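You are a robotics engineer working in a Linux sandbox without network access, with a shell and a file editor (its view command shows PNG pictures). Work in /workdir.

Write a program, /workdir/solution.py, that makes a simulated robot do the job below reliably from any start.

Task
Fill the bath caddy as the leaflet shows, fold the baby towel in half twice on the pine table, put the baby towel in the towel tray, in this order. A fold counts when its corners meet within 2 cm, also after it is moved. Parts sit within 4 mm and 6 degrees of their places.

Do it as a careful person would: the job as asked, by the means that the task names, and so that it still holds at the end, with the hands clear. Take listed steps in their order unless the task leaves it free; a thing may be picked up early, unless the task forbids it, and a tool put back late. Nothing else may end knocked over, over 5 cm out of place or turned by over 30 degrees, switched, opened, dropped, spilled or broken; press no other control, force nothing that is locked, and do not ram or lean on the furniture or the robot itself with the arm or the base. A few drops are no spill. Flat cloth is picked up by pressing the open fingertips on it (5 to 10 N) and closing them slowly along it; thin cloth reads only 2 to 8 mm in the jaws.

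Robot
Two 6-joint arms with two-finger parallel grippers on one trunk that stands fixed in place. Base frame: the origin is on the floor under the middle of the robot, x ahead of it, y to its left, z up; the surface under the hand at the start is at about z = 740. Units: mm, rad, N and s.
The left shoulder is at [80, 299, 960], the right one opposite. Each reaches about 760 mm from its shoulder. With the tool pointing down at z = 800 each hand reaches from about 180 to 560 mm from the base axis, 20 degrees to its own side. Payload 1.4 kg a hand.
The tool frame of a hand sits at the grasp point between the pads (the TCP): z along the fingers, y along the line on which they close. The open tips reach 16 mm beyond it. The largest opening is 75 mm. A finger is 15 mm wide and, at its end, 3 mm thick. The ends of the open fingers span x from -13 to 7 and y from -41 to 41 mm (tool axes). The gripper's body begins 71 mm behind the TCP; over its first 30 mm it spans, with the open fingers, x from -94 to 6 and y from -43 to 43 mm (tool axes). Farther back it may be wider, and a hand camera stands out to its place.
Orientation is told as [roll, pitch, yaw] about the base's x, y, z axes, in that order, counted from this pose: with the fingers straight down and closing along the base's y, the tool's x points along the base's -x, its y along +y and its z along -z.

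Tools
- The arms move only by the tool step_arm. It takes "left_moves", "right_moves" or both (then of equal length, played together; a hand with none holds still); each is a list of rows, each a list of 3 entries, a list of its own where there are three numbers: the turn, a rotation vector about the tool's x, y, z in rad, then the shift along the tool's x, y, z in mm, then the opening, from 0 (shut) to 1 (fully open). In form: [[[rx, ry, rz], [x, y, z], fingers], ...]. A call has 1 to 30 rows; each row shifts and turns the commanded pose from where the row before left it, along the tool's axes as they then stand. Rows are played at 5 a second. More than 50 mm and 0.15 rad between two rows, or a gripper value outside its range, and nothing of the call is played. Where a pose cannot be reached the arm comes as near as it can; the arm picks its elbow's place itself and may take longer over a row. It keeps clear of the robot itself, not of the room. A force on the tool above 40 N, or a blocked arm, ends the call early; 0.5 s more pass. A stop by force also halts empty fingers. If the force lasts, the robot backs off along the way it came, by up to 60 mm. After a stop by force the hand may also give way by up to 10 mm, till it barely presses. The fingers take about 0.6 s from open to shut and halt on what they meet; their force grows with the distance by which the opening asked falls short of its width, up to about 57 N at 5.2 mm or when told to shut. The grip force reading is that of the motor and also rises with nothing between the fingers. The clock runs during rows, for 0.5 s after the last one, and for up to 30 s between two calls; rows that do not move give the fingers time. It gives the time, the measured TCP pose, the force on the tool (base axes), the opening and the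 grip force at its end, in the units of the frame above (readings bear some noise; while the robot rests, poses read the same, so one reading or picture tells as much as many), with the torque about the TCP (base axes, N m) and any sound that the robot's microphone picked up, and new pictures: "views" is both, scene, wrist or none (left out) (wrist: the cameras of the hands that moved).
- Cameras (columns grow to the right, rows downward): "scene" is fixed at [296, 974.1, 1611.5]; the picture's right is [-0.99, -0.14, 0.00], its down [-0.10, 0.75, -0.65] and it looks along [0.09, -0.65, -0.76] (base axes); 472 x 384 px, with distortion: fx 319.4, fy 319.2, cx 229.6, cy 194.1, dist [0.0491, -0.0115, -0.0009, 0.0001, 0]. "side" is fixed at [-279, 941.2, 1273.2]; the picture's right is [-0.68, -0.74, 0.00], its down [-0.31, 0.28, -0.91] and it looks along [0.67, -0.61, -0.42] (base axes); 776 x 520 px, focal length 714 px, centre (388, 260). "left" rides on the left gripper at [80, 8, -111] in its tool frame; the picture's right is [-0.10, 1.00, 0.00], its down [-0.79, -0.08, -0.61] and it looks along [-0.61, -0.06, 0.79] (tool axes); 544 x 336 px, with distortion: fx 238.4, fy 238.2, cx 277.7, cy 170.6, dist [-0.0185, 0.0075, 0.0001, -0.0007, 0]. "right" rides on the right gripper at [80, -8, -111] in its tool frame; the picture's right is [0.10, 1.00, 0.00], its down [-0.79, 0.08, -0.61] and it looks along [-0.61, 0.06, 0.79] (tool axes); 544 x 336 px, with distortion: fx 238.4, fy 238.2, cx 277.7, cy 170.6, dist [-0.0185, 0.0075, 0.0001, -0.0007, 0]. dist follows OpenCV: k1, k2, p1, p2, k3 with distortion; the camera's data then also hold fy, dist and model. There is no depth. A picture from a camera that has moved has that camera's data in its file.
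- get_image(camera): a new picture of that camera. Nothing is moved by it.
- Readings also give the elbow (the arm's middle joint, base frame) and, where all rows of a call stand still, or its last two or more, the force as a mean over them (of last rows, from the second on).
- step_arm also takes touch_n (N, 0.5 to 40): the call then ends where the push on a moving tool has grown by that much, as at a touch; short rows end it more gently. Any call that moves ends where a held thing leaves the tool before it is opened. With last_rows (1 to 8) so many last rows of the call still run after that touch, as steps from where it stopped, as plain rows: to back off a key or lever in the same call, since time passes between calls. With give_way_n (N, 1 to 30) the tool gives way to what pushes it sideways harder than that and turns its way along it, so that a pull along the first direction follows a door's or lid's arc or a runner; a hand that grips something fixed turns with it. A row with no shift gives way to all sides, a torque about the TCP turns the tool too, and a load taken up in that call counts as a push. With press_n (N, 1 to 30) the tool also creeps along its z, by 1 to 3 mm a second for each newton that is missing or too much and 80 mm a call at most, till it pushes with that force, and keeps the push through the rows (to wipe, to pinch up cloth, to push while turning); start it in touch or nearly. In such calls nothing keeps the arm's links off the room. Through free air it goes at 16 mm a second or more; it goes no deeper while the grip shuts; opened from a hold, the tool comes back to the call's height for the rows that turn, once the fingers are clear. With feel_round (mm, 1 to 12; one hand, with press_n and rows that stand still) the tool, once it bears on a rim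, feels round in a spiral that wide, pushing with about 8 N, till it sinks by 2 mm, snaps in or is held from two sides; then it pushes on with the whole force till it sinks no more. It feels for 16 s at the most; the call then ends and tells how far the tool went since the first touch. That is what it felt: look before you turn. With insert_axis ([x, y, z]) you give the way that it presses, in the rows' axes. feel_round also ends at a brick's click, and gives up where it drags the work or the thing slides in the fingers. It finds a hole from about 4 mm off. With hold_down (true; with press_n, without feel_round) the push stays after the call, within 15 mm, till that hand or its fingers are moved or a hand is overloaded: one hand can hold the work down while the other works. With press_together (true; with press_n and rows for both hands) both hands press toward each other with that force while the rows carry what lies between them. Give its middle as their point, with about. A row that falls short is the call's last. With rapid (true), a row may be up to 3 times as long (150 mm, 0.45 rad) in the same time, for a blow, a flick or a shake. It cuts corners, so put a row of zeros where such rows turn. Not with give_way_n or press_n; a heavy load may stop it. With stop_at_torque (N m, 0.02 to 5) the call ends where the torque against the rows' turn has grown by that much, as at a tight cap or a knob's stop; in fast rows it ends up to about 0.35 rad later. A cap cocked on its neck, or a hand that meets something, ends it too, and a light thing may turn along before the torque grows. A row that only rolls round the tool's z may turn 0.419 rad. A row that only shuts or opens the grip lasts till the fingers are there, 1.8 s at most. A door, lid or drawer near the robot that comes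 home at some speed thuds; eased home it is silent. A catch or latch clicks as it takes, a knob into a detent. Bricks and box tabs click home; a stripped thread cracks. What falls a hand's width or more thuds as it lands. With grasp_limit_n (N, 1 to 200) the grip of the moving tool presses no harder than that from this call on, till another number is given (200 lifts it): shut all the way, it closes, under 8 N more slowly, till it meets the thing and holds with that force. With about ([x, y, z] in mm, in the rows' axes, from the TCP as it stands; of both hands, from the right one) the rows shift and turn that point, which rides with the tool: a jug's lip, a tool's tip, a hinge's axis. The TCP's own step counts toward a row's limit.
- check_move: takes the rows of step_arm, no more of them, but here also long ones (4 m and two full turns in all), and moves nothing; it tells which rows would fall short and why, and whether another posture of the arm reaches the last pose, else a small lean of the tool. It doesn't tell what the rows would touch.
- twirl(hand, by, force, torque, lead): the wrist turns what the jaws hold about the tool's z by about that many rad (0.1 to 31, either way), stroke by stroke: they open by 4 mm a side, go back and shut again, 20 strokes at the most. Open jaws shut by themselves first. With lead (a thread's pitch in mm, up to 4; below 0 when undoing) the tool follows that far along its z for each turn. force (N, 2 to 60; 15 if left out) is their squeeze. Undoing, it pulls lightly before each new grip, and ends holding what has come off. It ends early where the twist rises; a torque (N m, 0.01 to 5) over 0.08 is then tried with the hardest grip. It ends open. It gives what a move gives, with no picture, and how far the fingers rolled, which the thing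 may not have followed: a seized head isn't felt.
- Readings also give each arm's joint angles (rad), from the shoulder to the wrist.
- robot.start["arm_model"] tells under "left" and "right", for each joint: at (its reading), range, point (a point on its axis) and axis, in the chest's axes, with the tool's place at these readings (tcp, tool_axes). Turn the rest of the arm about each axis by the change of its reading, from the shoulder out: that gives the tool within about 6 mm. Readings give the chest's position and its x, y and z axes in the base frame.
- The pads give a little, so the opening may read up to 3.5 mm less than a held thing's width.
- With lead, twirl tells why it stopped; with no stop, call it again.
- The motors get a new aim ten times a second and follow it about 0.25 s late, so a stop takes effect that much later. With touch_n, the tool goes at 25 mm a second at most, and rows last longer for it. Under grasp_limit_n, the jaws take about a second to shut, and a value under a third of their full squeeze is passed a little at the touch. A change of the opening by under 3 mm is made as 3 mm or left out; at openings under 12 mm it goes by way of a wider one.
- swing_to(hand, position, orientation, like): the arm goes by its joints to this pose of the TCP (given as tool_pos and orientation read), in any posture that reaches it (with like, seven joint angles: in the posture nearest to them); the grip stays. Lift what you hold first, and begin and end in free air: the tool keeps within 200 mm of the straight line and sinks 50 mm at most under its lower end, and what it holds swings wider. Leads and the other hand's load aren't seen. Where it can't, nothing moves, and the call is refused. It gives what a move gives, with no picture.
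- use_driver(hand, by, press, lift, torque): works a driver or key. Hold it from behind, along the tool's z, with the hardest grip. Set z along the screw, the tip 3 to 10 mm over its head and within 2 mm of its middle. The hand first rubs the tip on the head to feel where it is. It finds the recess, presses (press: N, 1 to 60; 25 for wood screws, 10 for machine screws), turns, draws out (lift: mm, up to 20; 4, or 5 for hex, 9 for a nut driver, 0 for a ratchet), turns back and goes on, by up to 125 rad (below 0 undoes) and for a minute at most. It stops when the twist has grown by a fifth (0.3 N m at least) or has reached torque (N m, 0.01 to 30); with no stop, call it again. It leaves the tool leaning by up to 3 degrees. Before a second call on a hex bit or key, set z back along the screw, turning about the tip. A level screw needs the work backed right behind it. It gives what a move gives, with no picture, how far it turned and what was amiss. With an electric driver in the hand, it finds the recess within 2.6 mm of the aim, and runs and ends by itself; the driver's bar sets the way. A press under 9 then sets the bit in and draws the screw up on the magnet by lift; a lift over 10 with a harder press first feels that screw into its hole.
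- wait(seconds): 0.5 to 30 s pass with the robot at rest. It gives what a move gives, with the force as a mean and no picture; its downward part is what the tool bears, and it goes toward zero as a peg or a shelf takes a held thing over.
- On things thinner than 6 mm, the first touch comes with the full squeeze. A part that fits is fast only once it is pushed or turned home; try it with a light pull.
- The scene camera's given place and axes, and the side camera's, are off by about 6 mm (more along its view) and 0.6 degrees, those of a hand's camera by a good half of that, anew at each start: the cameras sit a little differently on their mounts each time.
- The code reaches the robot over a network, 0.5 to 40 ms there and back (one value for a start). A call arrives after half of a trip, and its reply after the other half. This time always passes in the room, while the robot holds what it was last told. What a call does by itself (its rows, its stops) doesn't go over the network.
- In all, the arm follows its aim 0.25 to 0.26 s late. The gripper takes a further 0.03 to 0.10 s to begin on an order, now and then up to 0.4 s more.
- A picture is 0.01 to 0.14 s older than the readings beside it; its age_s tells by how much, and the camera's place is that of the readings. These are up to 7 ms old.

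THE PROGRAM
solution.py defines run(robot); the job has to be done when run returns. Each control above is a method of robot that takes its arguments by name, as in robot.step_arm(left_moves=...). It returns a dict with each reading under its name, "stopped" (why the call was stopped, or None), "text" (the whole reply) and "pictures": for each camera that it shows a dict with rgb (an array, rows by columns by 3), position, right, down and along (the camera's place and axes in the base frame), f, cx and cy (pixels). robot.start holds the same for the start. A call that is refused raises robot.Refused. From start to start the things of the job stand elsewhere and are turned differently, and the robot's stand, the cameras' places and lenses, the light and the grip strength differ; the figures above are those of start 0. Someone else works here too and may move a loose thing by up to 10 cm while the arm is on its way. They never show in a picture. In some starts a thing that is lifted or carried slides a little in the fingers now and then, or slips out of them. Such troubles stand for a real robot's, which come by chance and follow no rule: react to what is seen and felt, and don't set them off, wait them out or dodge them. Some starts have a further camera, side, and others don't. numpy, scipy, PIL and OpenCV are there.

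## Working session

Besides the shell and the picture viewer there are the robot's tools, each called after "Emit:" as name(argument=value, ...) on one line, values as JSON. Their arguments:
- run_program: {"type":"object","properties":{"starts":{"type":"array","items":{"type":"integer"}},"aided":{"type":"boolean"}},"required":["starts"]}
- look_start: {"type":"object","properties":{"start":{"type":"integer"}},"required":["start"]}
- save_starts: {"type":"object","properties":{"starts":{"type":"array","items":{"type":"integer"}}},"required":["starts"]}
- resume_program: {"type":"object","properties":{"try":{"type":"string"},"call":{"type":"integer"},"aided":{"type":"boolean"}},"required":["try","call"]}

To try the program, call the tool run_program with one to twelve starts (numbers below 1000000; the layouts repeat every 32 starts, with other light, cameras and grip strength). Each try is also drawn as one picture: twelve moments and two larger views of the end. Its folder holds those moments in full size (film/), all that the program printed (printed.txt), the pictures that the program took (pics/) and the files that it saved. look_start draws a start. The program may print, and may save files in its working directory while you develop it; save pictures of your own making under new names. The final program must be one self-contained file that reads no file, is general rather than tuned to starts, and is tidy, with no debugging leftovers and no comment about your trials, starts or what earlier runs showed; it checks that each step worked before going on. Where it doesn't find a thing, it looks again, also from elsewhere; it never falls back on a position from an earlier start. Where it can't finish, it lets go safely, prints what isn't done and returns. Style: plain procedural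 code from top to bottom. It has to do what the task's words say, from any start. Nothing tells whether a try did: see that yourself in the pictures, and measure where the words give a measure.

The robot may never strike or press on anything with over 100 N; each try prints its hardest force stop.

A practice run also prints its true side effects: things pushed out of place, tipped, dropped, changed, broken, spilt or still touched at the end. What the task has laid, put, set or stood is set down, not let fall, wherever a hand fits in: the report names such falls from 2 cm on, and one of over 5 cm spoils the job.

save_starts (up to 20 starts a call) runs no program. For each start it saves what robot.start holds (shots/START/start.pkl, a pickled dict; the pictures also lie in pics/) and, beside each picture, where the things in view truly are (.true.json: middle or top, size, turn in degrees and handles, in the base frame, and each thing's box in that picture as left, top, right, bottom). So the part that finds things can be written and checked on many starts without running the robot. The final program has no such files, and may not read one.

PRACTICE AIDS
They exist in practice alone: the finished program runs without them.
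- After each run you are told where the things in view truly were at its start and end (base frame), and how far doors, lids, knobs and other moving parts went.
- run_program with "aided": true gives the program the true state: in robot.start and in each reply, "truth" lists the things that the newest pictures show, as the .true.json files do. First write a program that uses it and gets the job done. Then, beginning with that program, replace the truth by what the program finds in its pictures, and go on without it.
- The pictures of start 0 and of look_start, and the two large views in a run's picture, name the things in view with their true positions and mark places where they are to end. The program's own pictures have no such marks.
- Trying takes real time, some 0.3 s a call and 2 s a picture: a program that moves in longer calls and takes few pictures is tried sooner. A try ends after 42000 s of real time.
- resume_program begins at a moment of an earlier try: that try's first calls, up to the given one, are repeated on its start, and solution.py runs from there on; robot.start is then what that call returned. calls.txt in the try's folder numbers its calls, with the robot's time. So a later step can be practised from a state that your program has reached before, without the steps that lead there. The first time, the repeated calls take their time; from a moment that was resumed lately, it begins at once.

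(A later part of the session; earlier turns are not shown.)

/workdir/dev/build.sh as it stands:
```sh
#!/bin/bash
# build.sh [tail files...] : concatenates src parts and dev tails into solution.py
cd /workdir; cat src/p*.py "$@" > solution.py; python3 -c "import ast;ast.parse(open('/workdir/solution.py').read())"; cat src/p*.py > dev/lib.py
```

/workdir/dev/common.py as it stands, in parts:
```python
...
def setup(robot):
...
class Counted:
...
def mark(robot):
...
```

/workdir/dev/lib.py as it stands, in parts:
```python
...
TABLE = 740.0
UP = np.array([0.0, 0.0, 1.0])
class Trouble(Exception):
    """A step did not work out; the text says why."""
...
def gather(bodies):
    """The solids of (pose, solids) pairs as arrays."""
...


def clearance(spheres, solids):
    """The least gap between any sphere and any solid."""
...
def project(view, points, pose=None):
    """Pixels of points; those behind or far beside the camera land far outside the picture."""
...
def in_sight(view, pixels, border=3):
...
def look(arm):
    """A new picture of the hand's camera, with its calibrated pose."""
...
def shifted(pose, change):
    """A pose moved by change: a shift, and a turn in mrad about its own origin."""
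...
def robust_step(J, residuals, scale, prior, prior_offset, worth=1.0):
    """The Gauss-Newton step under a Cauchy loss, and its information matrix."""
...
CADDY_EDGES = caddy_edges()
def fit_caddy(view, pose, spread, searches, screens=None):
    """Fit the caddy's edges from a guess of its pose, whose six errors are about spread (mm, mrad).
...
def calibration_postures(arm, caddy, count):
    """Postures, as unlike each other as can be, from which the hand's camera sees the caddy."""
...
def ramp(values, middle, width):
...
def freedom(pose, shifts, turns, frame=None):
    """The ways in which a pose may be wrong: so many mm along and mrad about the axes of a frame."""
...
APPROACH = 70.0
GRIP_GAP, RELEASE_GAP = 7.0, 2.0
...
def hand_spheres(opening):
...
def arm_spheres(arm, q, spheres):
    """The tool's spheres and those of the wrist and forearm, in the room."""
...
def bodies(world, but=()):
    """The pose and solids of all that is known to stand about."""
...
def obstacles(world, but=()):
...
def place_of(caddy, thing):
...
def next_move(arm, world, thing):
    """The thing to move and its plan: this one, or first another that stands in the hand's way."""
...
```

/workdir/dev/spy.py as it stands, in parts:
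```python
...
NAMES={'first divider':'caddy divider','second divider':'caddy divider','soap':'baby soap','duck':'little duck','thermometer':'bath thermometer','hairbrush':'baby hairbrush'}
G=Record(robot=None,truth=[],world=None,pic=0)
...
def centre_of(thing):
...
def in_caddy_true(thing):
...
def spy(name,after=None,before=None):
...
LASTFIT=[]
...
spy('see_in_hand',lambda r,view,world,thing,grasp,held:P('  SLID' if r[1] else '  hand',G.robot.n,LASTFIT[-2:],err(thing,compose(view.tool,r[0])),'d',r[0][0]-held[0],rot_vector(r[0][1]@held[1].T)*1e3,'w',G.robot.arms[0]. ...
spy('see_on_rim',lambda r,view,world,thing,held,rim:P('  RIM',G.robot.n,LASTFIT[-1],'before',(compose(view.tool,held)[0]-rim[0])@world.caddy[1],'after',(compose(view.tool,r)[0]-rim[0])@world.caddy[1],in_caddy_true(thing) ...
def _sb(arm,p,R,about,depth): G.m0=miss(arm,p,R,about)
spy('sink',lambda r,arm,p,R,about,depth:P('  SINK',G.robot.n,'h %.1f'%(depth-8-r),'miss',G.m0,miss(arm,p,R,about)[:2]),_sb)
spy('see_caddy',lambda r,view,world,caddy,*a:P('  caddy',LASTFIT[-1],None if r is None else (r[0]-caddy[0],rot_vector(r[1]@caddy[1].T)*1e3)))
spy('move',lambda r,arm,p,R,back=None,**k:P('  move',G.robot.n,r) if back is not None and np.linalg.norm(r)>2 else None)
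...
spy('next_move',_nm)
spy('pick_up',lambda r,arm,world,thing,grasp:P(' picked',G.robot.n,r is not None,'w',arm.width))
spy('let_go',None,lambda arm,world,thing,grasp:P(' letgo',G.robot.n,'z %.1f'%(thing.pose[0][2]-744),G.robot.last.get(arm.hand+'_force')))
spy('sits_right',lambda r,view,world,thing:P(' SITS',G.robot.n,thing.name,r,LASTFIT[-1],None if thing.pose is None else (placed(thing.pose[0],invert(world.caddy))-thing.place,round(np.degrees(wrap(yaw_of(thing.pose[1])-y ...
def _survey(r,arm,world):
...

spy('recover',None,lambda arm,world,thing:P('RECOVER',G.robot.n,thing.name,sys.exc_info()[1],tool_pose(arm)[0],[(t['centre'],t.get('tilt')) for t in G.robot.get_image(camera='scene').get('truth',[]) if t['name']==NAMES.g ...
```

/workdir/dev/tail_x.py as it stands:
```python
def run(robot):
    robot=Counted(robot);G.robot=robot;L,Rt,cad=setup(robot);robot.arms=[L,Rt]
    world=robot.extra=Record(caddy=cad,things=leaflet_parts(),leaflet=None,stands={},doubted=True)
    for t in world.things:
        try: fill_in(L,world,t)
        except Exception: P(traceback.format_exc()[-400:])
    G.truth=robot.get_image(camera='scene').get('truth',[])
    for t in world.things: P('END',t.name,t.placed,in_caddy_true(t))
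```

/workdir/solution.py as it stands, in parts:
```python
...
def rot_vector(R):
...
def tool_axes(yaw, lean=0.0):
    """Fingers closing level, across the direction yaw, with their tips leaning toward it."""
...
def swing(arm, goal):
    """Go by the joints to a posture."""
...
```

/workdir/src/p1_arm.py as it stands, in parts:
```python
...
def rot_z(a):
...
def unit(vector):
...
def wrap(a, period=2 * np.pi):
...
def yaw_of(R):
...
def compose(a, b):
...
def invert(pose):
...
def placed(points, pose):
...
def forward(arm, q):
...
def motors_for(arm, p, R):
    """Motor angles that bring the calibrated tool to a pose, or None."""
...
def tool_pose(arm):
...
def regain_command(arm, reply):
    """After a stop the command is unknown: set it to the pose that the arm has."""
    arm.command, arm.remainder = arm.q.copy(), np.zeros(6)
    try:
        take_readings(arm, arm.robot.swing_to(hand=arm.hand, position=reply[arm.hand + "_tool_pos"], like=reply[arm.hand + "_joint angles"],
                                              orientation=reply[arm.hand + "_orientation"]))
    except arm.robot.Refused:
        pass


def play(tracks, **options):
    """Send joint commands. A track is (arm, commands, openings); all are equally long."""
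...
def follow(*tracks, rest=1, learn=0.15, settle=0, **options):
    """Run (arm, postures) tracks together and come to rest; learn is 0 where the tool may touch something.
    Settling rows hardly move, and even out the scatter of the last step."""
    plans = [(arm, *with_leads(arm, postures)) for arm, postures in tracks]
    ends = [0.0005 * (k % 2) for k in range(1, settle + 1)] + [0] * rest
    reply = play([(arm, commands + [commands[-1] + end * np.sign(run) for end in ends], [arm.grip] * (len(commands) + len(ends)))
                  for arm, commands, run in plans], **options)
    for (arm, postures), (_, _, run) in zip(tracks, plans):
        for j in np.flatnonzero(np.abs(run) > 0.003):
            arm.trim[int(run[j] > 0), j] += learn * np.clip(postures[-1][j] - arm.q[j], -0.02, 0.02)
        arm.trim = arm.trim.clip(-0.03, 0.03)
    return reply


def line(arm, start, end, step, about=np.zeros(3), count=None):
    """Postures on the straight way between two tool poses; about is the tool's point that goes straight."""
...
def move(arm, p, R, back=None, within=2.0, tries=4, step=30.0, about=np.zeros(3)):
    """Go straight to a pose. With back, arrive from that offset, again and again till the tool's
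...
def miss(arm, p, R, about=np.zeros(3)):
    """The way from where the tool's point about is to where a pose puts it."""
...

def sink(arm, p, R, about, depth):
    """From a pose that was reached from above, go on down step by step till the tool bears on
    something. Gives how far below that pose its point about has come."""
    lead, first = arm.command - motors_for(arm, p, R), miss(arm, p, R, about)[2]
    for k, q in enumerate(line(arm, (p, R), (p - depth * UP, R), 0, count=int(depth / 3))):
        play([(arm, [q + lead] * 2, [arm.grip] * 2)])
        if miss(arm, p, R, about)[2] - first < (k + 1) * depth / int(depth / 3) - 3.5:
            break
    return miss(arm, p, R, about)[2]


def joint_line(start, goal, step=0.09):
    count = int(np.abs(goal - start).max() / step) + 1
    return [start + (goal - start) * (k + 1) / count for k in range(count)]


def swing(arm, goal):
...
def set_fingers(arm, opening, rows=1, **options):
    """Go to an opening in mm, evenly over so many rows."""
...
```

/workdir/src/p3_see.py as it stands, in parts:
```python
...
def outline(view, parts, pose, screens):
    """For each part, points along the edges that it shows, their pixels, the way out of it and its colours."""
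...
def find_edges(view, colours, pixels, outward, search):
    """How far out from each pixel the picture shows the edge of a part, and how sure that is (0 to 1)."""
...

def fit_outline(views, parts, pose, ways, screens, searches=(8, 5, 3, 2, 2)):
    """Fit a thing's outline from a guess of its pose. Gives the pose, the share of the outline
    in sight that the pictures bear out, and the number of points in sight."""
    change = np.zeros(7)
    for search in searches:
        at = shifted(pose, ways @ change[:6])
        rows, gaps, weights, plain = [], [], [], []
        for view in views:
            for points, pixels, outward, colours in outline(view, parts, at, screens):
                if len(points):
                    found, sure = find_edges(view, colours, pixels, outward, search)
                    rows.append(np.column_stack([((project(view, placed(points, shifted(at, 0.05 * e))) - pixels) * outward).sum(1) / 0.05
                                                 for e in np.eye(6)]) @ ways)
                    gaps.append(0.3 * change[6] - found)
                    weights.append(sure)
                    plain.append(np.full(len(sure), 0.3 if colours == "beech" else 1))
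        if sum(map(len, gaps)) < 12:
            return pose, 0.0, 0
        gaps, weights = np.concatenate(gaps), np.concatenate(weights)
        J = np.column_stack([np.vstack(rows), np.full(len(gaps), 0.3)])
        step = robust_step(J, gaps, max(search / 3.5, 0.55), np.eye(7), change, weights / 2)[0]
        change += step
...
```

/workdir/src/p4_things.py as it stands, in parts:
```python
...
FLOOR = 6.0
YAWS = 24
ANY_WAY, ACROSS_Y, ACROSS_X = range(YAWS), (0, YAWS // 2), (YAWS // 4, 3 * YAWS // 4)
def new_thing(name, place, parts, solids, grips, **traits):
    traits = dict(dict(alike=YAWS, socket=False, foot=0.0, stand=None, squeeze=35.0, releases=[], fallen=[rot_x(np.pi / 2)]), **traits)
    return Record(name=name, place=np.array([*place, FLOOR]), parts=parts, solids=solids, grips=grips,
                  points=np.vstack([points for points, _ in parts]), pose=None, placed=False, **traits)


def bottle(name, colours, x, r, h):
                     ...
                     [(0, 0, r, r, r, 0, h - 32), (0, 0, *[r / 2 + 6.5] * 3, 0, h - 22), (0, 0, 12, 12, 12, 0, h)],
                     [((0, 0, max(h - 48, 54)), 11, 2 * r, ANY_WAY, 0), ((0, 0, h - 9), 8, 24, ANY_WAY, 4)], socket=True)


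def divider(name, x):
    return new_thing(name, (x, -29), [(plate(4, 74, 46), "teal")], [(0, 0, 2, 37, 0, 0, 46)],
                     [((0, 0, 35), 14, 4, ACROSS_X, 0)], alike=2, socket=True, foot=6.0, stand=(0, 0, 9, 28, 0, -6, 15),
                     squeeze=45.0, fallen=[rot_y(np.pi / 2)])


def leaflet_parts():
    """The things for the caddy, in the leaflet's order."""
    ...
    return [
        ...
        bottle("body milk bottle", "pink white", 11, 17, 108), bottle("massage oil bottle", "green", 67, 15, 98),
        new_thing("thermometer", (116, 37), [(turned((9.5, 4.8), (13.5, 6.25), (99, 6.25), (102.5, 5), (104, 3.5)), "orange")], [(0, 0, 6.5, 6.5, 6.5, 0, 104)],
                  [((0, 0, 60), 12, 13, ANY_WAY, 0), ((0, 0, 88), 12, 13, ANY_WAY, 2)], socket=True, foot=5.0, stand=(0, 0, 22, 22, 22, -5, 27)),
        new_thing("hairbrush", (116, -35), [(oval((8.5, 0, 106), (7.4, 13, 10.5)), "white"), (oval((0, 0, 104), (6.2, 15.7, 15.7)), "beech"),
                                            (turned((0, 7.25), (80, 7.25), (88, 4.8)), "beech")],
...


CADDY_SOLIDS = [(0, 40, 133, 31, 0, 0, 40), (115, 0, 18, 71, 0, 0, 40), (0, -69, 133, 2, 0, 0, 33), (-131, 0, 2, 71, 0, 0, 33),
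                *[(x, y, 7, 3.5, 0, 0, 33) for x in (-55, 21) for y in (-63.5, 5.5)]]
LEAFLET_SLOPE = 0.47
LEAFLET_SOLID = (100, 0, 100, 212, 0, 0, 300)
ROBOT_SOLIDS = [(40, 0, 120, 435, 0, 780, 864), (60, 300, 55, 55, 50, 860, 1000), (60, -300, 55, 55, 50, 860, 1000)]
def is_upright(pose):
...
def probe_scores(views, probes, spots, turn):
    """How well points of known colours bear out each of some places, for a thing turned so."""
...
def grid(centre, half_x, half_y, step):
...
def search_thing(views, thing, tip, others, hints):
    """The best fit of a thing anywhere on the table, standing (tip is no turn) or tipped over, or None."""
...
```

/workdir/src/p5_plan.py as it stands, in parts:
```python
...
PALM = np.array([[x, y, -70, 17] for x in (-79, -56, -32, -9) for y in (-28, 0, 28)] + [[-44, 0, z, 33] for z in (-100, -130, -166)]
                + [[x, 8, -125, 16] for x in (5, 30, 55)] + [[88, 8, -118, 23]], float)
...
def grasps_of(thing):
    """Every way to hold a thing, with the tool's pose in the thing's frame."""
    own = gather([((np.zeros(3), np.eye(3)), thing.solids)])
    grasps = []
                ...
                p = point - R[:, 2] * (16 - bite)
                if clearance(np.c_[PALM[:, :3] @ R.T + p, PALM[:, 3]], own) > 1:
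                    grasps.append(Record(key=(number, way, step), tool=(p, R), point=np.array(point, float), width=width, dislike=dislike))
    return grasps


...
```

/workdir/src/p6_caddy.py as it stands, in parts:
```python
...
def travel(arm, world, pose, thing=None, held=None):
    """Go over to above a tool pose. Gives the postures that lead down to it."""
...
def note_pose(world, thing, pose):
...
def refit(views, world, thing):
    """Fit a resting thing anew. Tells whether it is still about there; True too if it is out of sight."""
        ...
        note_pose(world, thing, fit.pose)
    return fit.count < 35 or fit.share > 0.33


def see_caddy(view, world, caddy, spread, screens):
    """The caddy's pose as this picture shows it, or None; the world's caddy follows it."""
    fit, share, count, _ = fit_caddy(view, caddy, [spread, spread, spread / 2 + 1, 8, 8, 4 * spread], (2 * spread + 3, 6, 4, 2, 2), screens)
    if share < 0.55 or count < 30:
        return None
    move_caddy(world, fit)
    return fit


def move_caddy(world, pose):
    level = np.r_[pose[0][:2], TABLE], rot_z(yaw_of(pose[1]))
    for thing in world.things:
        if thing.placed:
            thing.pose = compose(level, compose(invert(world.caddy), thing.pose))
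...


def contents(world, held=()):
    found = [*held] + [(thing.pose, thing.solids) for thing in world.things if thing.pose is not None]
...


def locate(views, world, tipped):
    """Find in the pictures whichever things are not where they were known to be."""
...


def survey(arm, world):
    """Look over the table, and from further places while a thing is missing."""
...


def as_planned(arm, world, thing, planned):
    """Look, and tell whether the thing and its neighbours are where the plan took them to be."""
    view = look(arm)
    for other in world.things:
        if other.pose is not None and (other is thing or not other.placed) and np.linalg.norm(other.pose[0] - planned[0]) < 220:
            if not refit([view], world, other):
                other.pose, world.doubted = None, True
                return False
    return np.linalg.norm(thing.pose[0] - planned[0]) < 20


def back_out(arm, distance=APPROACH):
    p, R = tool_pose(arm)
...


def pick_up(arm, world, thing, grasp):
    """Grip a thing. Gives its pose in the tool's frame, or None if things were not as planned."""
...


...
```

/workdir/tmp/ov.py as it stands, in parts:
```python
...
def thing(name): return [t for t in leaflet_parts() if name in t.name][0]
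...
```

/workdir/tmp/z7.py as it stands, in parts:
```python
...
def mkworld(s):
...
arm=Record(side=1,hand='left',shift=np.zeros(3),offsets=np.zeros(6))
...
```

```bash
cd /workdir && cat dev/cloth.py | sed -n 1,226p | grep -v "^$" | awk '/^def (edge_grip|fold1|fold2b|lay2|drag_tray|path|both|grip_pose|hand_path)/{p=1} /^def /&&!/^def (edge_grip|fold1|fold2b|lay2|drag_tray|path|both|grip_pose|hand_path)/{p=0} p' | head -5; grep -n "^def " dev/cloth.py
```

```text
def edge_grip(arms,pts,Rs,opening=36,depth=9,steps=(0,0)):
    ps=[pt-R@tip_of(R) for pt,R in zip(pts,Rs)]
    for a in arms: a.grip=opening/75
    go(arms,[(p+50*UP,R) for p,R in zip(ps,Rs)])
    go(arms,[(p+10*UP,R) for p,R in zip(ps,Rs)],step=10,learn=.6)
2:def tip_of(R): return np.array([7.0 if R[2,0]<-0.03 else 1.0,0,16])
3:def least_lean(arm,pt,yaw,margin=0.1):
7:def go(arms,poses,step=30,**o):
10:def fingers(arms,w,rows=1,**o):
12:def snap(robot,tag=''):
14:def pinch(arms,pts,Rs,opening=40,depth=14,rows=16):
28:def carry(arms,paths,**o):
31:def frame_of(c):
33:def report(c):
35:def tips(arms): return [tool_pose(a)[0]+tool_pose(a)[1]@TIPC for a in arms]
36:def lean_of(a): return np.arcsin(np.clip(-tool_pose(a)[1][2,0],-1,1))
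37:def dense(knots,step=18):
42:def shift(arms,d,n,grips=None,**o):
48:def axes_for(a,pt,yaw,toward,least=0.0,margin=.08):
53:def pinch1(a,pt,R,opening,depth,steps,limit=None):
65:def edge_grip(arms,pts,Rs,opening=36,depth=9,steps=(0,0)):
78:def fold1(robot,L,Rt,side=25,far=452):
103:def fold2(robot,A,inset=60,tilt=.3,inner=24,peak=122,slide=90):
120:def fold2b(robot,A,K,inset=82,tilt=.3,inner=26,snaps=()):
127:def lay2(robot,A,F,K,inset):
140:def pairmax(c): return max(np.linalg.norm((a-b)[:2]) for a in c for b in c)
141:def to_tray(robot,A,inner=28,tilt=.3,opening=50,depth=9,lay=None):
170:def lean_axes(A,p,yaw,inward,tilt,high=0):
177:def to_tray2(robot,A,edge='right',off=0,inner=28,tilt=.3,opening=50,depth=9,up=None,lay=None):
202:def lay_tray(robot,A,off,K):
210:def rel(c,yaw=0): return ((c[[0,1,2]]-c[3])@rot_z(yaw))[:,:2].ravel()
211:def drag_tray(robot,A,inner=28,tilt=.3,opening=50,depth=9,h=48):
```

```bash
cd /workdir && cp -r src src_049 && python3 - <<'E'
import re
def sub(f,a,b,n=1):
    s=open(f).read();assert s.count(a)>=1,(f,a);open(f,'w').write(s.replace(a,b) if n==0 else s.replace(a,b,n))
f='src/p3_see.py'
s=open(f).read();i=s.index('def fit_outline')
s=s[:i]+'''def fit_outline(views, parts, pose, ways, screens, searches=(8, 5, 3, 2, 2), sheen=0.1):
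    """Fit a thing's outline from a guess of its pose; sheen is by how many pixels its sides may seem to give way.
    Gives the pose, the share of the outline in sight that the pictures bear out, and the number of points in sight."""
    change = np.zeros(8)
    for search in searches:
        at = shifted(pose, ways @ change[:6])
        rows, gaps, weights, plain = [], [], [], []
        for view in views:
            for points, pixels, outward, colours in outline(view, parts, at, screens):
                if len(points):
                    found, sure = find_edges(view, colours, pixels, outward, search)
                    moves = [((project(view, placed(points, shifted(at, 0.05 * e))) - pixels) * outward).sum(1) / 0.05 for e in np.eye(6)]
                    rows.append(np.c_[np.column_stack(moves) @ ways, np.full(len(sure), 0.3), sheen * outward[:, 0] ** 2])
                    gaps.append(rows[-1][:, 6:] @ change[6:] - found)
                    weights.append(sure)
                    plain.append(np.full(len(sure), 0.3 if colours == "beech" else 1))
        if sum(map(len, gaps)) < 12:
            return pose, 0.0, 0
        J, gaps, weights = np.vstack(rows), np.concatenate(gaps), np.concatenate(weights)
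        step = robust_step(J, gaps, max(search / 3.5, 0.55), np.eye(8), change, weights / 2)[0]
        change += step
    agree = (np.abs(gaps + J @ step) < 1.1) * np.minimum(weights / 0.4, 1)
    return shifted(pose, ways @ change[:6]), np.average(agree, weights=np.concatenate(plain)), len(agree)
'''
open(f,'w').write(s)
f='src/p1_arm.py'
s=open(f).read();i=s.index('def sink');j=s.index('def joint_line')
s=s[:i]+'''def sink(arm, p, R, about, depth):
    """From a pose that was reached from above, go on down step by step till the tool bears on something.
    Gives the way from that pose to where the tool's point about met it, or to the end."""
    before = motors_for(arm, p, R)
    lead, ways = arm.command - before, [-miss(arm, p, R, about)]
    for drop in np.unique(np.minimum(np.cumsum([3, 3, 3, 3] + [4] * 20), depth)):
        q = line(arm, (p, R), (p - drop * UP, R), 0, count=1)[0]
        play([(arm, [q + lead + end * np.sign(q - before) for end in (0, 0.0005, 0, 0)], [arm.grip] * 4)])
        ways.append(-miss(arm, p, R, about))
        if ways[0][2] - ways[-1][2] < drop - 3.2:
            return np.r_[ways[-2][:2], ways[-1][2]]
        before = q
    return ways[-1]


'''+s[j:]
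s=s.replace('''        for j in np.flatnonzero(np.abs(run) > 0.003):
            arm.trim[int(run[j] > 0), j] += learn * np.clip(postures[-1][j] - arm.q[j], -0.02, 0.02)
        arm.trim = arm.trim.clip(-0.03, 0.03)
''','''        for j in np.flatnonzero(np.abs(run) > 0.003):
            arm.trim[int(run[j] > 0), j] += learn * np.clip(postures[-1][j] - arm.q[j], -0.02, 0.02)
        arm.trim = arm.trim.clip(-0.03, 0.03)
        if learn and np.abs(postures[-1] - arm.q).max() > 0.05:
            regain_command(arm, reply)
            arm.trim[:] = 0
''')
s=s.replace('"""After a stop the command is unknown: set it to the pose that the arm has."""','"""Where the arm stopped or fell short, the command is unknown: set it to the pose that the arm has."""')
open(f,'w').write(s)
sub('src/p4_things.py','''[((0, 0, max(h - 48, 54)), 11, 2 * r, ANY_WAY, 0), ((0, 0, h - 9), 8, 24, ANY_WAY, 4)]''','''[((0, 0, max(h - 48, 62)), 11, 2 * r, ANY_WAY, 0), ((0, 0, 52), 11, 2 * r, ANY_WAY, 0.5), ((0, 0, h - 9), 8, 24, ANY_WAY, 4)]''')
sub('src/p4_things.py','pose=None, placed=False,','pose=None, placed=False, alarms=0,')
sub('src/p5_plan.py','''                if clearance(np.c_[PALM[:, :3] @ R.T + p, PALM[:, 3]], own) > 1:
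                    grasps.append(Record(key=(number, way, step), tool=(p, R), point=np.array(point, float), width=width, dislike=dislike))''','''                if clearance(np.c_[PALM[:, :3] @ R.T + p, PALM[:, 3]], own) > 1:
                    across, _, along = (placed(thing.points, invert((p, R))) - [80, 8, -111]).T
                    unseen = np.clip(((across / along).max() + 0.12) / 0.03, 0, 3) ** 2
                    grasps.append(Record(key=(number, way, step), tool=(p, R), point=np.array(point, float), width=width, dislike=dislike + unseen))''')
sub('src/p5_plan.py','"""Every way to hold a thing, with the tool\'s pose in the thing\'s frame."""','"""Every way to hold a thing, with the tool\'s pose in the thing\'s frame; those that leave its foot out of sight are disliked."""')
E
cat tmp/z7.py; grep -n "h - 48" src/p4_things.py | cut -c1-200
```

```text
from data import *
import time
KEYS=['divider0','divider1','soap','jar','duck','yellow','blue','pink','green','thermometer','brush']
def mkworld(s):
    P=poses(s);th=leaflet_parts()
    for t,k in zip(th,KEYS): t.pose=P[k] if t.alike<3 else (P[k][0],np.eye(3))
    st=start(s);V=[balance(view_of(st['pictures']['scene']))];lf=find_leaflet(V)[0]
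    return Record(caddy=P['caddy'],things=th,leaflet=lf,stands={t.name:(t.pose,[t.stand]) for t in th if t.stand}),P
arm=Record(side=1,hand='left',shift=np.zeros(3),offsets=np.zeros(6))
if __name__=='__main__':
  for s in map(int,sys.argv[1:]):
    w,P=mkworld(s);o=[];t0=time.time()
    for t in w.things:
        for n in range(5):
            try: m,pl=next_move(arm,w,t)
            except Trouble: o.append(t.name[:5]+' NONE');break
            g=pl.grasp
            if not pl.final or pl.cost>8 or g.key[0] and 'duck' not in t.name: o.append('%s%s %.0f g%d l%.1f%s'%(m.name[:5],'' if pl.final else '>%d,%d'%tuple(pl.goal[0][:2]),pl.cost,g.key[0],LEANS[g.key[2]],' +%.0f'%(pl.goal[0][2]-744) if pl.final and pl.goal[0][2]>745 else ''))
            m.pose=pl.goal
            if pl.final:break
        t.pose=place_of(w.caddy,t);t.placed=True
    if o: print(s,'%.0fs'%(time.time()-t0),'|'.join(o),flush=True)
22:                     [((0, 0, max(h - 48, 62)), 11, 2 * r, ANY_WAY, 0), ((0, 0, 52), 11, 2 * r, ANY_WAY, 0.5), ((0, 0, h - 9), 8, 24, ANY_WAY, 4)], socket=True)
```

```bash
cd /workdir && python3 - <<'E'
def sub(f,a,b,n=1):
    s=open(f).read();assert s.count(a)>=1,(f,a);open(f,'w').write(s.replace(a,b) if n==0 else s.replace(a,b,n))
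sub('src/p4_things.py','''[((0, 0, max(h - 48, 62)), 11, 2 * r, ANY_WAY, 0), ((0, 0, 52), 11, 2 * r, ANY_WAY, 0.5), ((0, 0, h - 9), 8, 24, ANY_WAY, 4)]''','''[((0, 0, z), 11, 2 * r, ANY_WAY, 0) for z in range(max(h - 48, 54), 52, -16)] + [((0, 0, h - 9), 8, 24, ANY_WAY, 4)]''')
f='src/p6_caddy.py'
s=open(f).read()
def swap(s,start,end,new):
    i=s.index(start);j=s.index(end) if end else len(s);return s[:i]+new+s[j:]
s=s.replace("return fit.count < 35 or fit.share > 0.33","return fit.count < 45 or fit.share > 0.25")
s=swap(s,'def see_caddy','def move_caddy','''def see_caddy(view, world, caddy, spread, screens):
    """The caddy's pose as this picture shows it, from a guess; the world's caddy follows it."""
    for doubt in (spread, 8):
        fit, share, count, _ = fit_caddy(view, caddy, [doubt, doubt, doubt / 2 + 1, 8, 8, 4 * doubt], (2 * doubt + 3, 6, 4, 2, 2), screens)
        if share > 0.55 and count > 30:
            move_caddy(world, fit)
            return fit
    if share < 0.35 and in_sight(view, project(view, placed(CADDY_EDGES[0], caddy))).sum() > 170:
        raise Trouble("the caddy is not where it was")
    return caddy


''')
s=swap(s,'def locate','def survey','''def locate_caddy(views, world):
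    """Find the caddy anew if it has been moved."""
    def best_fit(poses):
        screens = [contents(world, [], compose(pose, invert(world.caddy))) for pose in poses]
        return max((fit_caddy(view, pose, [8, 8, 4, 8, 8, 50], (16, 10, 6, 4, 2, 2), screen) for view in views for pose, screen in zip(poses, screens)),
                   key=lambda fit: fit[1] * fit[2])

    fit = best_fit([world.caddy])
    if fit[1] < 0.55 or fit[2] < 70:
        top = [[x, y, 40] for x in range(-128, 129, 16) for y in (13, 67)] + [[x, y, 40] for x in (103, 129) for y in range(-66, 10, 12)]
        wood = [[x, y, 0] for x in range(-128, 129, 16) for y in (-85, 85)] + [[x, y, 0] for x in (-147, 147) for y in range(-64, 65, 16)]
        probes, spots = [(np.array(top, float), "white"), (np.array(wood, float), "pine")], grid(world.caddy[0], 132, 132, 6)
        scores = [(probe_scores(views, probes, spots, turn), turn) for turn in (world.caddy[1] @ rot_z(yaw) for yaw in np.radians(np.arange(-45, 46, 3)))]
        fit = best_fit([(spots[score.argmax()], turn) for score, turn in sorted(scores, key=lambda item: -item[0].max())[:5]])
    if fit[1] > 0.55 and fit[2] > 70:
        move_caddy(world, fit[0])


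def locate(views, world, tipped):
    """Find in the pictures whichever things are not where they were known to be."""
    locate_caddy(views, world)
    for thing in world.things:
        if thing.pose is not None and not thing.placed and not refit(views, world, thing):
            thing.pose = None
    for thing in sorted((thing for thing in world.things if thing.pose is None), key=lambda thing: (thing.foot, -thing.solids[0][6])):
        beside = [p + 55 * rot_z(turn)[:, 0] for (p, _), _ in world.stands.values() for turn in np.arange(8) * np.pi / 4]
        fits = [search_thing(views, thing, np.eye(3), bodies(world), beside if thing.stand else [])]
        fits += [search_thing(views, thing, tip, bodies(world), []) for tip in thing.fallen if tipped]
        if any(fits):
            note_pose(world, thing, max(filter(None, fits), key=lambda fit: fit.support).pose)


''')
s=swap(s,'def contents','def locate_caddy','''def contents(world, held=(), moved=(np.zeros(3), np.eye(3))):
    """The solids of the things, with those in the caddy moved by a pose."""
    found = [*held] + [(compose(moved, thing.pose) if thing.placed else thing.pose, thing.solids) for thing in world.things if thing.pose is not None]
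    return gather(found) if found else None


''')
s=swap(s,'def as_planned','def back_out','''def as_planned(arm, world, thing, planned):
    """Look, and tell whether the thing and its neighbours are where the plan took them to be."""
    view = look(arm)
    for other in world.things:
        near = other.pose is not None and not other.placed and other.alarms < 2 and np.linalg.norm(other.pose[0] - planned[0]) < 220
        if (near or other is thing) and not refit([view], world, other):
            other.pose, other.alarms, world.doubted = None, other.alarms + 1, True
            return False
    return np.linalg.norm(thing.pose[0] - planned[0]) < 20


''')
s=swap(s,'def pick_up',None,'''def holds(arm, grasp):
    return max(grasp.width - 7, 0.4) < arm.width < grasp.width + 5


def pick_up(arm, world, thing, grasp):
    """Grip a thing. Gives its pose in the tool's frame, or None if things were not as planned."""
    planned = thing.pose
    arm.grip = min(grasp.width + 2 * GRIP_GAP, 75) / 75
    p, R = compose(planned, grasp.tool)
    down = travel(arm, world, (p - APPROACH * R[:, 2], R))
    if len(down) > 1 and not as_planned(arm, world, thing, planned):
        return None
    follow((arm, down), rest=2)
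    for back in (30, 0):
        if not as_planned(arm, world, thing, planned):
            back_out(arm, APPROACH - 30 if back == 0 else 1)
            return None
        p, R = compose(thing.pose, grasp.tool)
        move(arm, p - back * R[:, 2], R, -14 * R[:, 2], within=3.0 if back else 1.8, step=15)
    set_fingers(arm, 0, grasp_limit_n=thing.squeeze)
    if not holds(arm, grasp):
        set_fingers(arm, min(grasp.width + 2 * GRIP_GAP, 75))
        back_out(arm)
        return None
    view = look(arm)
    closing = view.tool[1][:, 1]
    pose = thing.pose[0] - closing * ((placed(grasp.point, thing.pose) - view.tool[0]) @ closing), thing.pose[1]
    ways = freedom(pose, [1.5, 0.8, 0.3], [12, 8, 25], (placed(grasp.point, pose), axes_about(closing, UP)))
    fit, share, _ = fit_outline([view], thing.parts, pose, ways, obstacles(world, [thing]), (5, 3, 2, 2), sheen=1.2)
    return compose(invert(view.tool), fit if share > 0.4 else pose)


def axes_about(y, z):
    """Axes with this y, and their z as near as can be to the given one."""
    x = unit(np.cross(y, z))
    return np.column_stack([x, y, np.cross(x, y)])


def see_in_hand(view, world, thing, grasp, gripped):
    """The held thing's pose in the tool's frame, from a picture, and whether it has slid since it was gripped.
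    Its distance from the camera shows least well, and is changed only by a slide."""
    pose, closing, screens = compose(view.tool, gripped), view.tool[1][:, 1], obstacles(world, [thing])
    point = placed(grasp.point, pose)
    ways = freedom(pose, [1.0, 0.8, 0.3], [10, 12, 10], (point, axes_about(closing, pose[0] - view.p)))
    firm = slid = fit_outline([view], thing.parts, pose, ways, screens, (4, 3, 2, 2), sheen=1.2)
    if firm[1] < 0.75:
        ways = freedom(pose, [1.0, 0.8, 6], [10, 70, 12], (point, axes_about(closing, UP)))
        slid = fit_outline([view], thing.parts, pose, ways, screens, (20, 14, 8, 5, 3, 2, 2), sheen=1.2)
    if slid[1] > max(firm[1] + 0.12, 0.45):
        return compose(invert(view.tool), slid[0]), True
    return compose(invert(view.tool), firm[0]) if firm[1] > 0.35 else gripped, False


def likeliest_error(ray, misses, rim):
    """The error of a held thing's measured foot that is most worth allowing for, when the foot met the rim
    at these measured offsets from its place. It is largest along the camera's ray."""
    draws = np.random.default_rng(0).standard_t(4, (1200, 4))
    errors = 0.55 * draws[:, :3] + 1.7 * draws[:, 3:] * ray
    weights = np.ones(len(errors))
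    for offset in misses:
        weights *= 1 - 0.85 * ramp(-np.linalg.norm((offset + errors)[:, :2], axis=1), -0.9, 1.2)
    if misses:
        weights *= 0.02 + np.exp(-((np.median(misses, 0)[2] + errors[:, 2] - rim + 0.7) / 2) ** 2)
    near = np.exp(-((errors[:, None, :2] - errors[:, :2]) ** 2).sum(2) / 1.2) * weights
    best = near.sum(1).argmax()
    return np.r_[errors[best, :2], np.average(errors[:, 2], weights=near[best])] if misses else np.zeros(3)


def let_go(arm, world, thing, grasp):
    """Open as far as the neighbours allow, and back out."""
    solids = obstacles(world, [thing])
    gap = next((gap for gap in (8, 6, 4, 3) if clearance(arm_spheres(arm, arm.q, hand_spheres(grasp.width + 2 * gap)), solids) > 2), RELEASE_GAP)
    set_fingers(arm, min(grasp.width + 2 * gap, 75), rows=2)
    back_out(arm)


def put_down(arm, world, thing, plan, hold):
    """Carry the held thing to the plan's goal and set it down there. Where it meets a rim it is lifted,
    and tried where the touches so far leave the most hope."""
    inside, caddy, error, misses = compose(invert(world.caddy), plan.goal), world.caddy, np.zeros(3), []
    tight = thing.socket and (plan.final or thing.stand is not None)
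    rim = thing.rim if plan.final else thing.stand[6] if tight else 0
    hover = max(rim, 34) + 5 if tight else 50 + FLOOR - inside[0][2] if plan.final else 10

    def tool_at(height):
        p, R = compose(caddy, inside) if plan.final else plan.goal
        return compose((p + height * UP - error, R), invert(hold.seen))

    def measure(spread):
        nonlocal caddy
        view = look(arm)
        if not holds(arm, plan.grasp):
            raise Trouble("it slipped out of the fingers")
        hold.seen, slid = see_in_hand(view, world, thing, plan.grasp, hold.gripped)
        if slid:
            hold.gripped = hold.seen
            misses.clear()
        if plan.final:
            caddy = see_caddy(view, world, caddy, spread, contents(world, [(compose(view.tool, hold.seen), thing.solids)]))
        return unit(compose(view.tool, hold.seen)[0] - view.p)

    measure(3)
    down = travel(arm, world, tool_at(56), thing, hold.seen)
    if len(down) > 1:
        measure(5)
    follow((arm, down), rest=2)
    for attempt in range(22 if tight else 6):
        error = likeliest_error(measure(4 if attempt == 0 else 2), misses, rim)
        for again in range(3):
            move(arm, *tool_at(hover), 12 * UP, within=1.0 if tight else 1.6, step=15, about=hold.seen[0])
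            if tight and attempt == again == 0:
                measure(2)
            if np.linalg.norm(miss(arm, *tool_at(hover), hold.seen[0])[:2]) < (1.1 if tight else 2):
                break
        offset = hover * UP + sink(arm, *tool_at(hover), hold.seen[0], hover + (1 if thing.socket else 3))
        if offset[2] < 8 and (tight or not plan.final or np.linalg.norm(offset[:2]) < 2.3):
            thing.pose = compose(tool_pose(arm), hold.seen)
            return let_go(arm, world, thing, plan.grasp)
        if offset[2] >= 8:
            misses.append(offset - error)
        follow((arm, line(arm, tool_pose(arm), tool_at(hover + 6), 9, hold.seen[0])), learn=0)
    raise Trouble("it did not go into its place")


def look_at_caddy(arm, world, postures):
    """Pictures from some postures (None: from here), with their poses set right by what they show of the caddy."""
    views, fits = [], []
    for q in postures:
        if q is not None:
            follow((arm, travel(arm, world, forward(arm, q + arm.offsets))), rest=2)
        views.append(look(arm))
        fits.append(see_caddy(views[-1], world, world.caddy, 4, contents(world)))
    for view, fit in zip(views, fits):
        view.p, view.R = compose(compose(world.caddy, invert(fit)), (view.p, view.R))
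    return views


def sits_right(views, world, thing):
    """Measure a thing at its place in the caddy, and tell whether it sits right; None if too little of it is in sight."""
    place = place_of(world.caddy, thing)
    start = place[0], rot_z(yaw_of(thing.pose[1]))
    middle = (thing.points.max(0) + thing.points.min(0)) / 2 * UP
    tilt = 60 if thing.socket and len(views) > 1 else 25
    ways = freedom(start, [3, 3, 1.2] if thing.socket else [5, 5, 1.2], [tilt, tilt, 100], (place[0] + 20 * UP, np.eye(3)))
    pose, share, count = fit_outline(views, thing.parts, start, ways, obstacles(world, [thing]))
    if count < 25:
        return None
    thing.pose = pose if share > 0.33 else None
    off = np.linalg.norm((placed(middle, pose) - place[0])[:2])
    turn = abs(wrap(yaw_of(pose[1]) - yaw_of(place[1]), 2 * np.pi / thing.alike)) if thing.alike < YAWS else 0
    wobbles = thing.name == "thermometer" and len(views) > 1 and pose[1][2, 2] < np.cos(0.07)
    return share > 0.33 and (off < 2.9 or thing.socket) and turn < 0.08 and not wobbles


def lift(arm, height):
    p, R = tool_pose(arm)
    follow((arm, line(arm, (p, R), (p + height * UP, R), 12)))


def transfer(arm, world, thing, plan):
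    """Carry out one plan; a thing that can't be set down there is put back. Tells whether it could be gripped."""
    near = np.linalg.norm((plan.goal[0] - thing.pose[0])[:2]) < 15 and is_upright(thing.pose)
    turn = plan.goal[1] @ thing.pose[1].T
    held = pick_up(arm, world, thing, plan.grasp)
    if held is None:
        return False
    p, R = tool_pose(arm)
    if near and not plan.final:
        rise = (0 if thing.socket else 4) * UP
        turned_p, turned_R = compose((placed(held[0], (p, R)), turn @ R @ held[1]), invert(held))
        follow((arm, line(arm, (p + rise, R), (turned_p + rise, turned_R), 25, held[0]) + [motors_for(arm, turned_p, turned_R)]), learn=0)
        thing.pose = compose(tool_pose(arm), held)
        let_go(arm, world, thing, plan.grasp)
        return True
    hold, back = Record(gripped=held, seen=held), Record(grasp=plan.grasp, goal=compose((p, R), held), final=False)
    thing.pose, thing.placed = None, False
    try:
        lift(arm, 45)
        put_down(arm, world, thing, plan, hold)
    except Trouble:
        if holds(arm, plan.grasp) and arm.grip == 0:
            put_down(arm, world, thing, back, hold)
        raise
    return True


def recover(arm, world):
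    """Lower whatever is still held till it rests, let go and get clear."""
    p, R = tool_pose(arm)
    try:
        if arm.grip == 0 and arm.width > 0.4:
            sink(arm, p, R, np.zeros(3), min(p[2] - TABLE - 15, 90))
    except Trouble as trouble:
        print("While letting go: %s" % trouble)
    try:
        set_fingers(arm, min(arm.width + 6, 75), rows=2)
        back_out(arm, 40)
    except Trouble as trouble:
        print("While getting clear: %s" % trouble)
    world.doubted = True


def fill_in(arm, world, thing):
    """Bring one thing to its place in the caddy."""
    for attempt in range(9):
        if thing.pose is None or world.doubted:
            survey(arm, world)
        if thing.pose is None:
            raise Trouble("the " + thing.name + " was not found")
        moved, plan = next_move(arm, world, thing)
        try:
            if transfer(arm, world, moved, plan) and plan.final:
                thing.placed = sits_right(look_at_caddy(arm, world, [None]), world, thing) in (True, None)
        except Trouble as trouble:
            print("While moving the %s: %s" % (moved.name, trouble))
            recover(arm, world)
        if thing.placed:
            return
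    raise Trouble("the " + thing.name + " is not in its place")


def fill_caddy(arm, world):
    """Put all things into the caddy, look it over, and set right what doesn't sit right."""
    for attempt in range(4):
        for thing in world.things:
            if not thing.placed:
                fill_in(arm, world, thing)
        views = look_at_caddy(arm, world, calibration_postures(arm, world.caddy, 4))
        for thing in world.things:
            thing.placed = sits_right(views, world, thing) in (True, None)
        if all(thing.placed for thing in world.things):
            return
    raise Trouble("not all things sit right in the caddy")
''')
open(f,'w').write(s)
sub('src/p4_things.py','socket=False, foot=0.0,','socket=False, rim=34.0, foot=0.0,')
sub('src/p4_things.py','alike=2, socket=True, foot=6.0,','alike=2, socket=True, rim=27.0, foot=6.0,')
E
dev/build.sh; cd tmp; cat > z7b.py <<'E'
from z7 import *
for s in map(int,sys.argv[1:]):
    w,P=mkworld(s);o=[]
    for t in w.things[:9]: t.pose=place_of(w.caddy,t);t.placed=True
    th,br=w.things[9:];keep=th.pose,br.pose
    for order in((th,br),(br,th)):
        th.pose,br.pose=keep;th.placed=br.placed=False
        for t in order:
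            for n in range(3):
                try: m,pl=next_move(arm,w,t)
                except Trouble: o.append(t.name[:2]+' NONE');break
                o.append('%s%s%.0f'%(m.name[:2],'' if pl.final else '>',pl.cost));m.pose=pl.goal
                if pl.final:break
            t.pose=place_of(w.caddy,t);t.placed=True
        o.append('|')
    print(s,' '.join(o),flush=True)
E
(python3 z7b.py $(seq 0 15) > o1.txt & python3 z7b.py $(seq 16 31) > o2.txt; wait); paste o1.txt o2.txt
```

```text
0 th0 ha0 | ha0 th0 |	16 th0 ha0 | ha0 th0 |
1 th1 ha0 | ha0 th1 |	17 th0 ha>10 ha1 | ha>10 ha1 th0 |
2 th0 ha0 | ha0 th0 |	18 th0 ha>9 ha0 | ha>9 ha0 th0 |
3 th1 ha0 | ha0 th1 |	19 th1 ha0 | ha0 th1 |
4 th1 ha0 | ha0 th0 |	20 th2 ha1 | ha1 th2 |
5 th0 ha0 | ha0 th0 |	21 th0 ha1 | ha1 th0 |
6 th0 ha>10 ha1 | ha>10 ha1 th0 |	22 th0 ha>10 ha2 | ha>10 ha2 th0 |
7 th0 ha0 | ha0 th0 |	23 th0 ha0 | ha0 th0 |
8 th1 ha0 | ha0 th1 |	24 th0 ha0 | ha0 th0 |
9 th0 ha>9 ha1 | ha>9 ha1 th0 |	25 th0 ha0 | ha0 th0 |
10 th0 ha0 | ha0 th0 |	26 th0 ha0 | ha0 th0 |
11 th2 ha1 | ha1 th3 |	27 th0 ha0 | ha0 th0 |
12 th0 ha>10 ha1 | ha>10 ha1 th0 |	28 th0 ha0 | ha0 th0 |
13 th0 ha0 | ha0 th0 |	29 th0 ha0 | ha0 th0 |
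14 th0 ha0 | ha0 th0 |	30 th1 ha0 | ha0 th1 |
15 th0 ha>9 ha1 | ha>9 ha1 th0 |	31 th0 ha0 | ha0 th0 |
```

```bash
cd /workdir && python3 - <<'E'
f='src/p4_things.py'
s=open(f).read()
i=s.index('        new_thing("thermometer"');j=s.index('        new_thing("hairbrush"');k=s.index('\n\n\nCADDY_SOLIDS')
th=s[i:j].rstrip().rstrip(',');br=s[j:k].rstrip()[:-1]
s=s[:i]+br+',\n'+th+']'+s[k:]
open(f,'w').write(s)
f='dev/spy.py'
s=open(f).read()
import re
def rep(start,new):
    global s
    L=s.split('\n');n=[k for k,l in enumerate(L) if l.startswith(start)];assert n,start
    L[n[0]]=new;s='\n'.join(L)
rep("spy('see_on_rim'","spy('likeliest_error',lambda r,ray,misses,rim:P('  AIM',r,len(misses)) if misses else None)")
rep("spy('sink'","spy('sink',lambda r,arm,p,R,about,depth:P('  SINK',G.robot.n,'h %.1f'%(depth-1+r[2]),'miss',G.m0,'at',r[:2],'end',-miss(arm,p,R,about)[:2]),_sb)")
rep("spy('see_caddy'","spy('see_caddy',lambda r,view,world,caddy,*a:P('  caddy',LASTFIT[-1],(r[0]-caddy[0],rot_vector(r[1]@caddy[1].T)*1e3)))")
rep("spy('pick_up'","spy('pick_up',lambda r,arm,world,thing,grasp:P(' picked',G.robot.n,r is not None,'w',arm.width,LASTFIT[-1:],None if r is None else (placed(thing.pose[0],invert(tool_pose(arm)))-r[0])))")
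rep("spy('sits_right'","spy('sits_right',lambda r,views,world,thing:P(' SITS' if len(views)==1 else ' FINAL',G.robot.n,thing.name,r,LASTFIT[-1],None if thing.pose is None else (placed(centre_of(thing),compose(invert(world.caddy),thing.pose))-thing.place-centre_of(thing),round(np.degrees(wrap(yaw_of(thing.pose[1])-yaw_of(world.caddy[1])))),'t%.0f'%np.degrees(np.arccos(min(thing.pose[1][2,2],1)))),in_caddy_true(thing)))")
rep("spy('recover'","spy('recover',None,lambda arm,world:P('RECOVER',G.robot.n,G.thing.name,str(sys.exc_info()[1])[:90],tool_pose(arm)[0],[(t['centre'],t.get('tilt'),t.get('yaw')) for t in G.robot.get_image(camera='scene').get('truth',[]) if t['name']==NAMES.get(G.thing.name,G.thing.name)]))")
s+="\nspy('regain_command',None,lambda arm,reply:P('REGAIN',G.robot.n,arm.hand,reply['stopped'],(arm.command-arm.q)*1e3))\n"
open(f,'w').write(s)
open('dev/tail_x.py','w').write('''def run(robot):
    robot=Counted(robot);G.robot=robot;L,Rt,cad=setup(robot);robot.arms=[L,Rt]
    world=robot.extra=Record(caddy=cad,things=leaflet_parts(),leaflet=None,stands={},doubted=True)
    for t in world.things:
        try: fill_in(L,world,t)
        except Exception: P(traceback.format_exc()[-400:])
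    if all(t.placed for t in world.things):
        try: fill_caddy(L,world)
        except Exception: P(traceback.format_exc()[-400:])
    G.truth=robot.get_image(camera='scene').get('truth',[])
    for t in world.things: P('END',t.name,t.placed,in_caddy_true(t))
    swing(L,motors_for(L,[300,330,1000],tool_axes(0,.1)));P('mark',mark(robot))
''')
E
sed -i 's/for attempt in range(9):/for attempt in range(5):/' src/p6_caddy.py; dev/build.sh dev/common.py dev/spy.py dev/tail_x.py; sed -n 40,48p src/p4_things.py; python3 -m pyflakes solution.py 2>&1 | head; df -h /workdir | tail -1
```

```text
                  [(0, 0, 23, 23, 23, 0, 47)], [((0, 0, 38), 10, 46, ANY_WAY, 0)], fallen=[rot_x(np.pi / 2), rot_x(np.pi)]),
        new_thing("duck", (59, -29), [(body, "yellow"), (oval((11, 0, 37), [12] * 3), "yellow"), (oval((-21.3, 0, 25.6), [5.6] * 3), "yellow"),
                                      (oval((25.3, 0, 34.8), (4.9, 5.8, 2.6)), "orange")],
                  [(0, 0, 26, 19, 19, 0, 27), (11, 0, 12, 12, 12, 0, 49)],
                  [((0, 0, 14), 10, 37, ACROSS_Y, 0), ((11, 0, 37), 6, 24, [k for k in ANY_WAY if k % 12 not in (4, 5, 6, 7, 8)], 3)],
                  alike=1, squeeze=8.0, fallen=[rot_x(1.4), rot_x(-1.4)]),
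        bottle("bath foam bottle", "yellow white", -101, 20, 125), bottle("shampoo bottle", "blue", -45, 18.5, 118),
        bottle("body milk bottle", "pink white", 11, 17, 108), bottle("massage oil bottle", "green", 67, 15, 98),
        new_thing("hairbrush", (116, -35), [(oval((8.5, 0, 106), (7.4, 13, 10.5)), "white"), (oval((0, 0, 104), (6.2, 15.7, 15.7)), "beech"),
python3.13: No module named pyflakes
/dev/vda        252G  3.0G   79G   4% /
```

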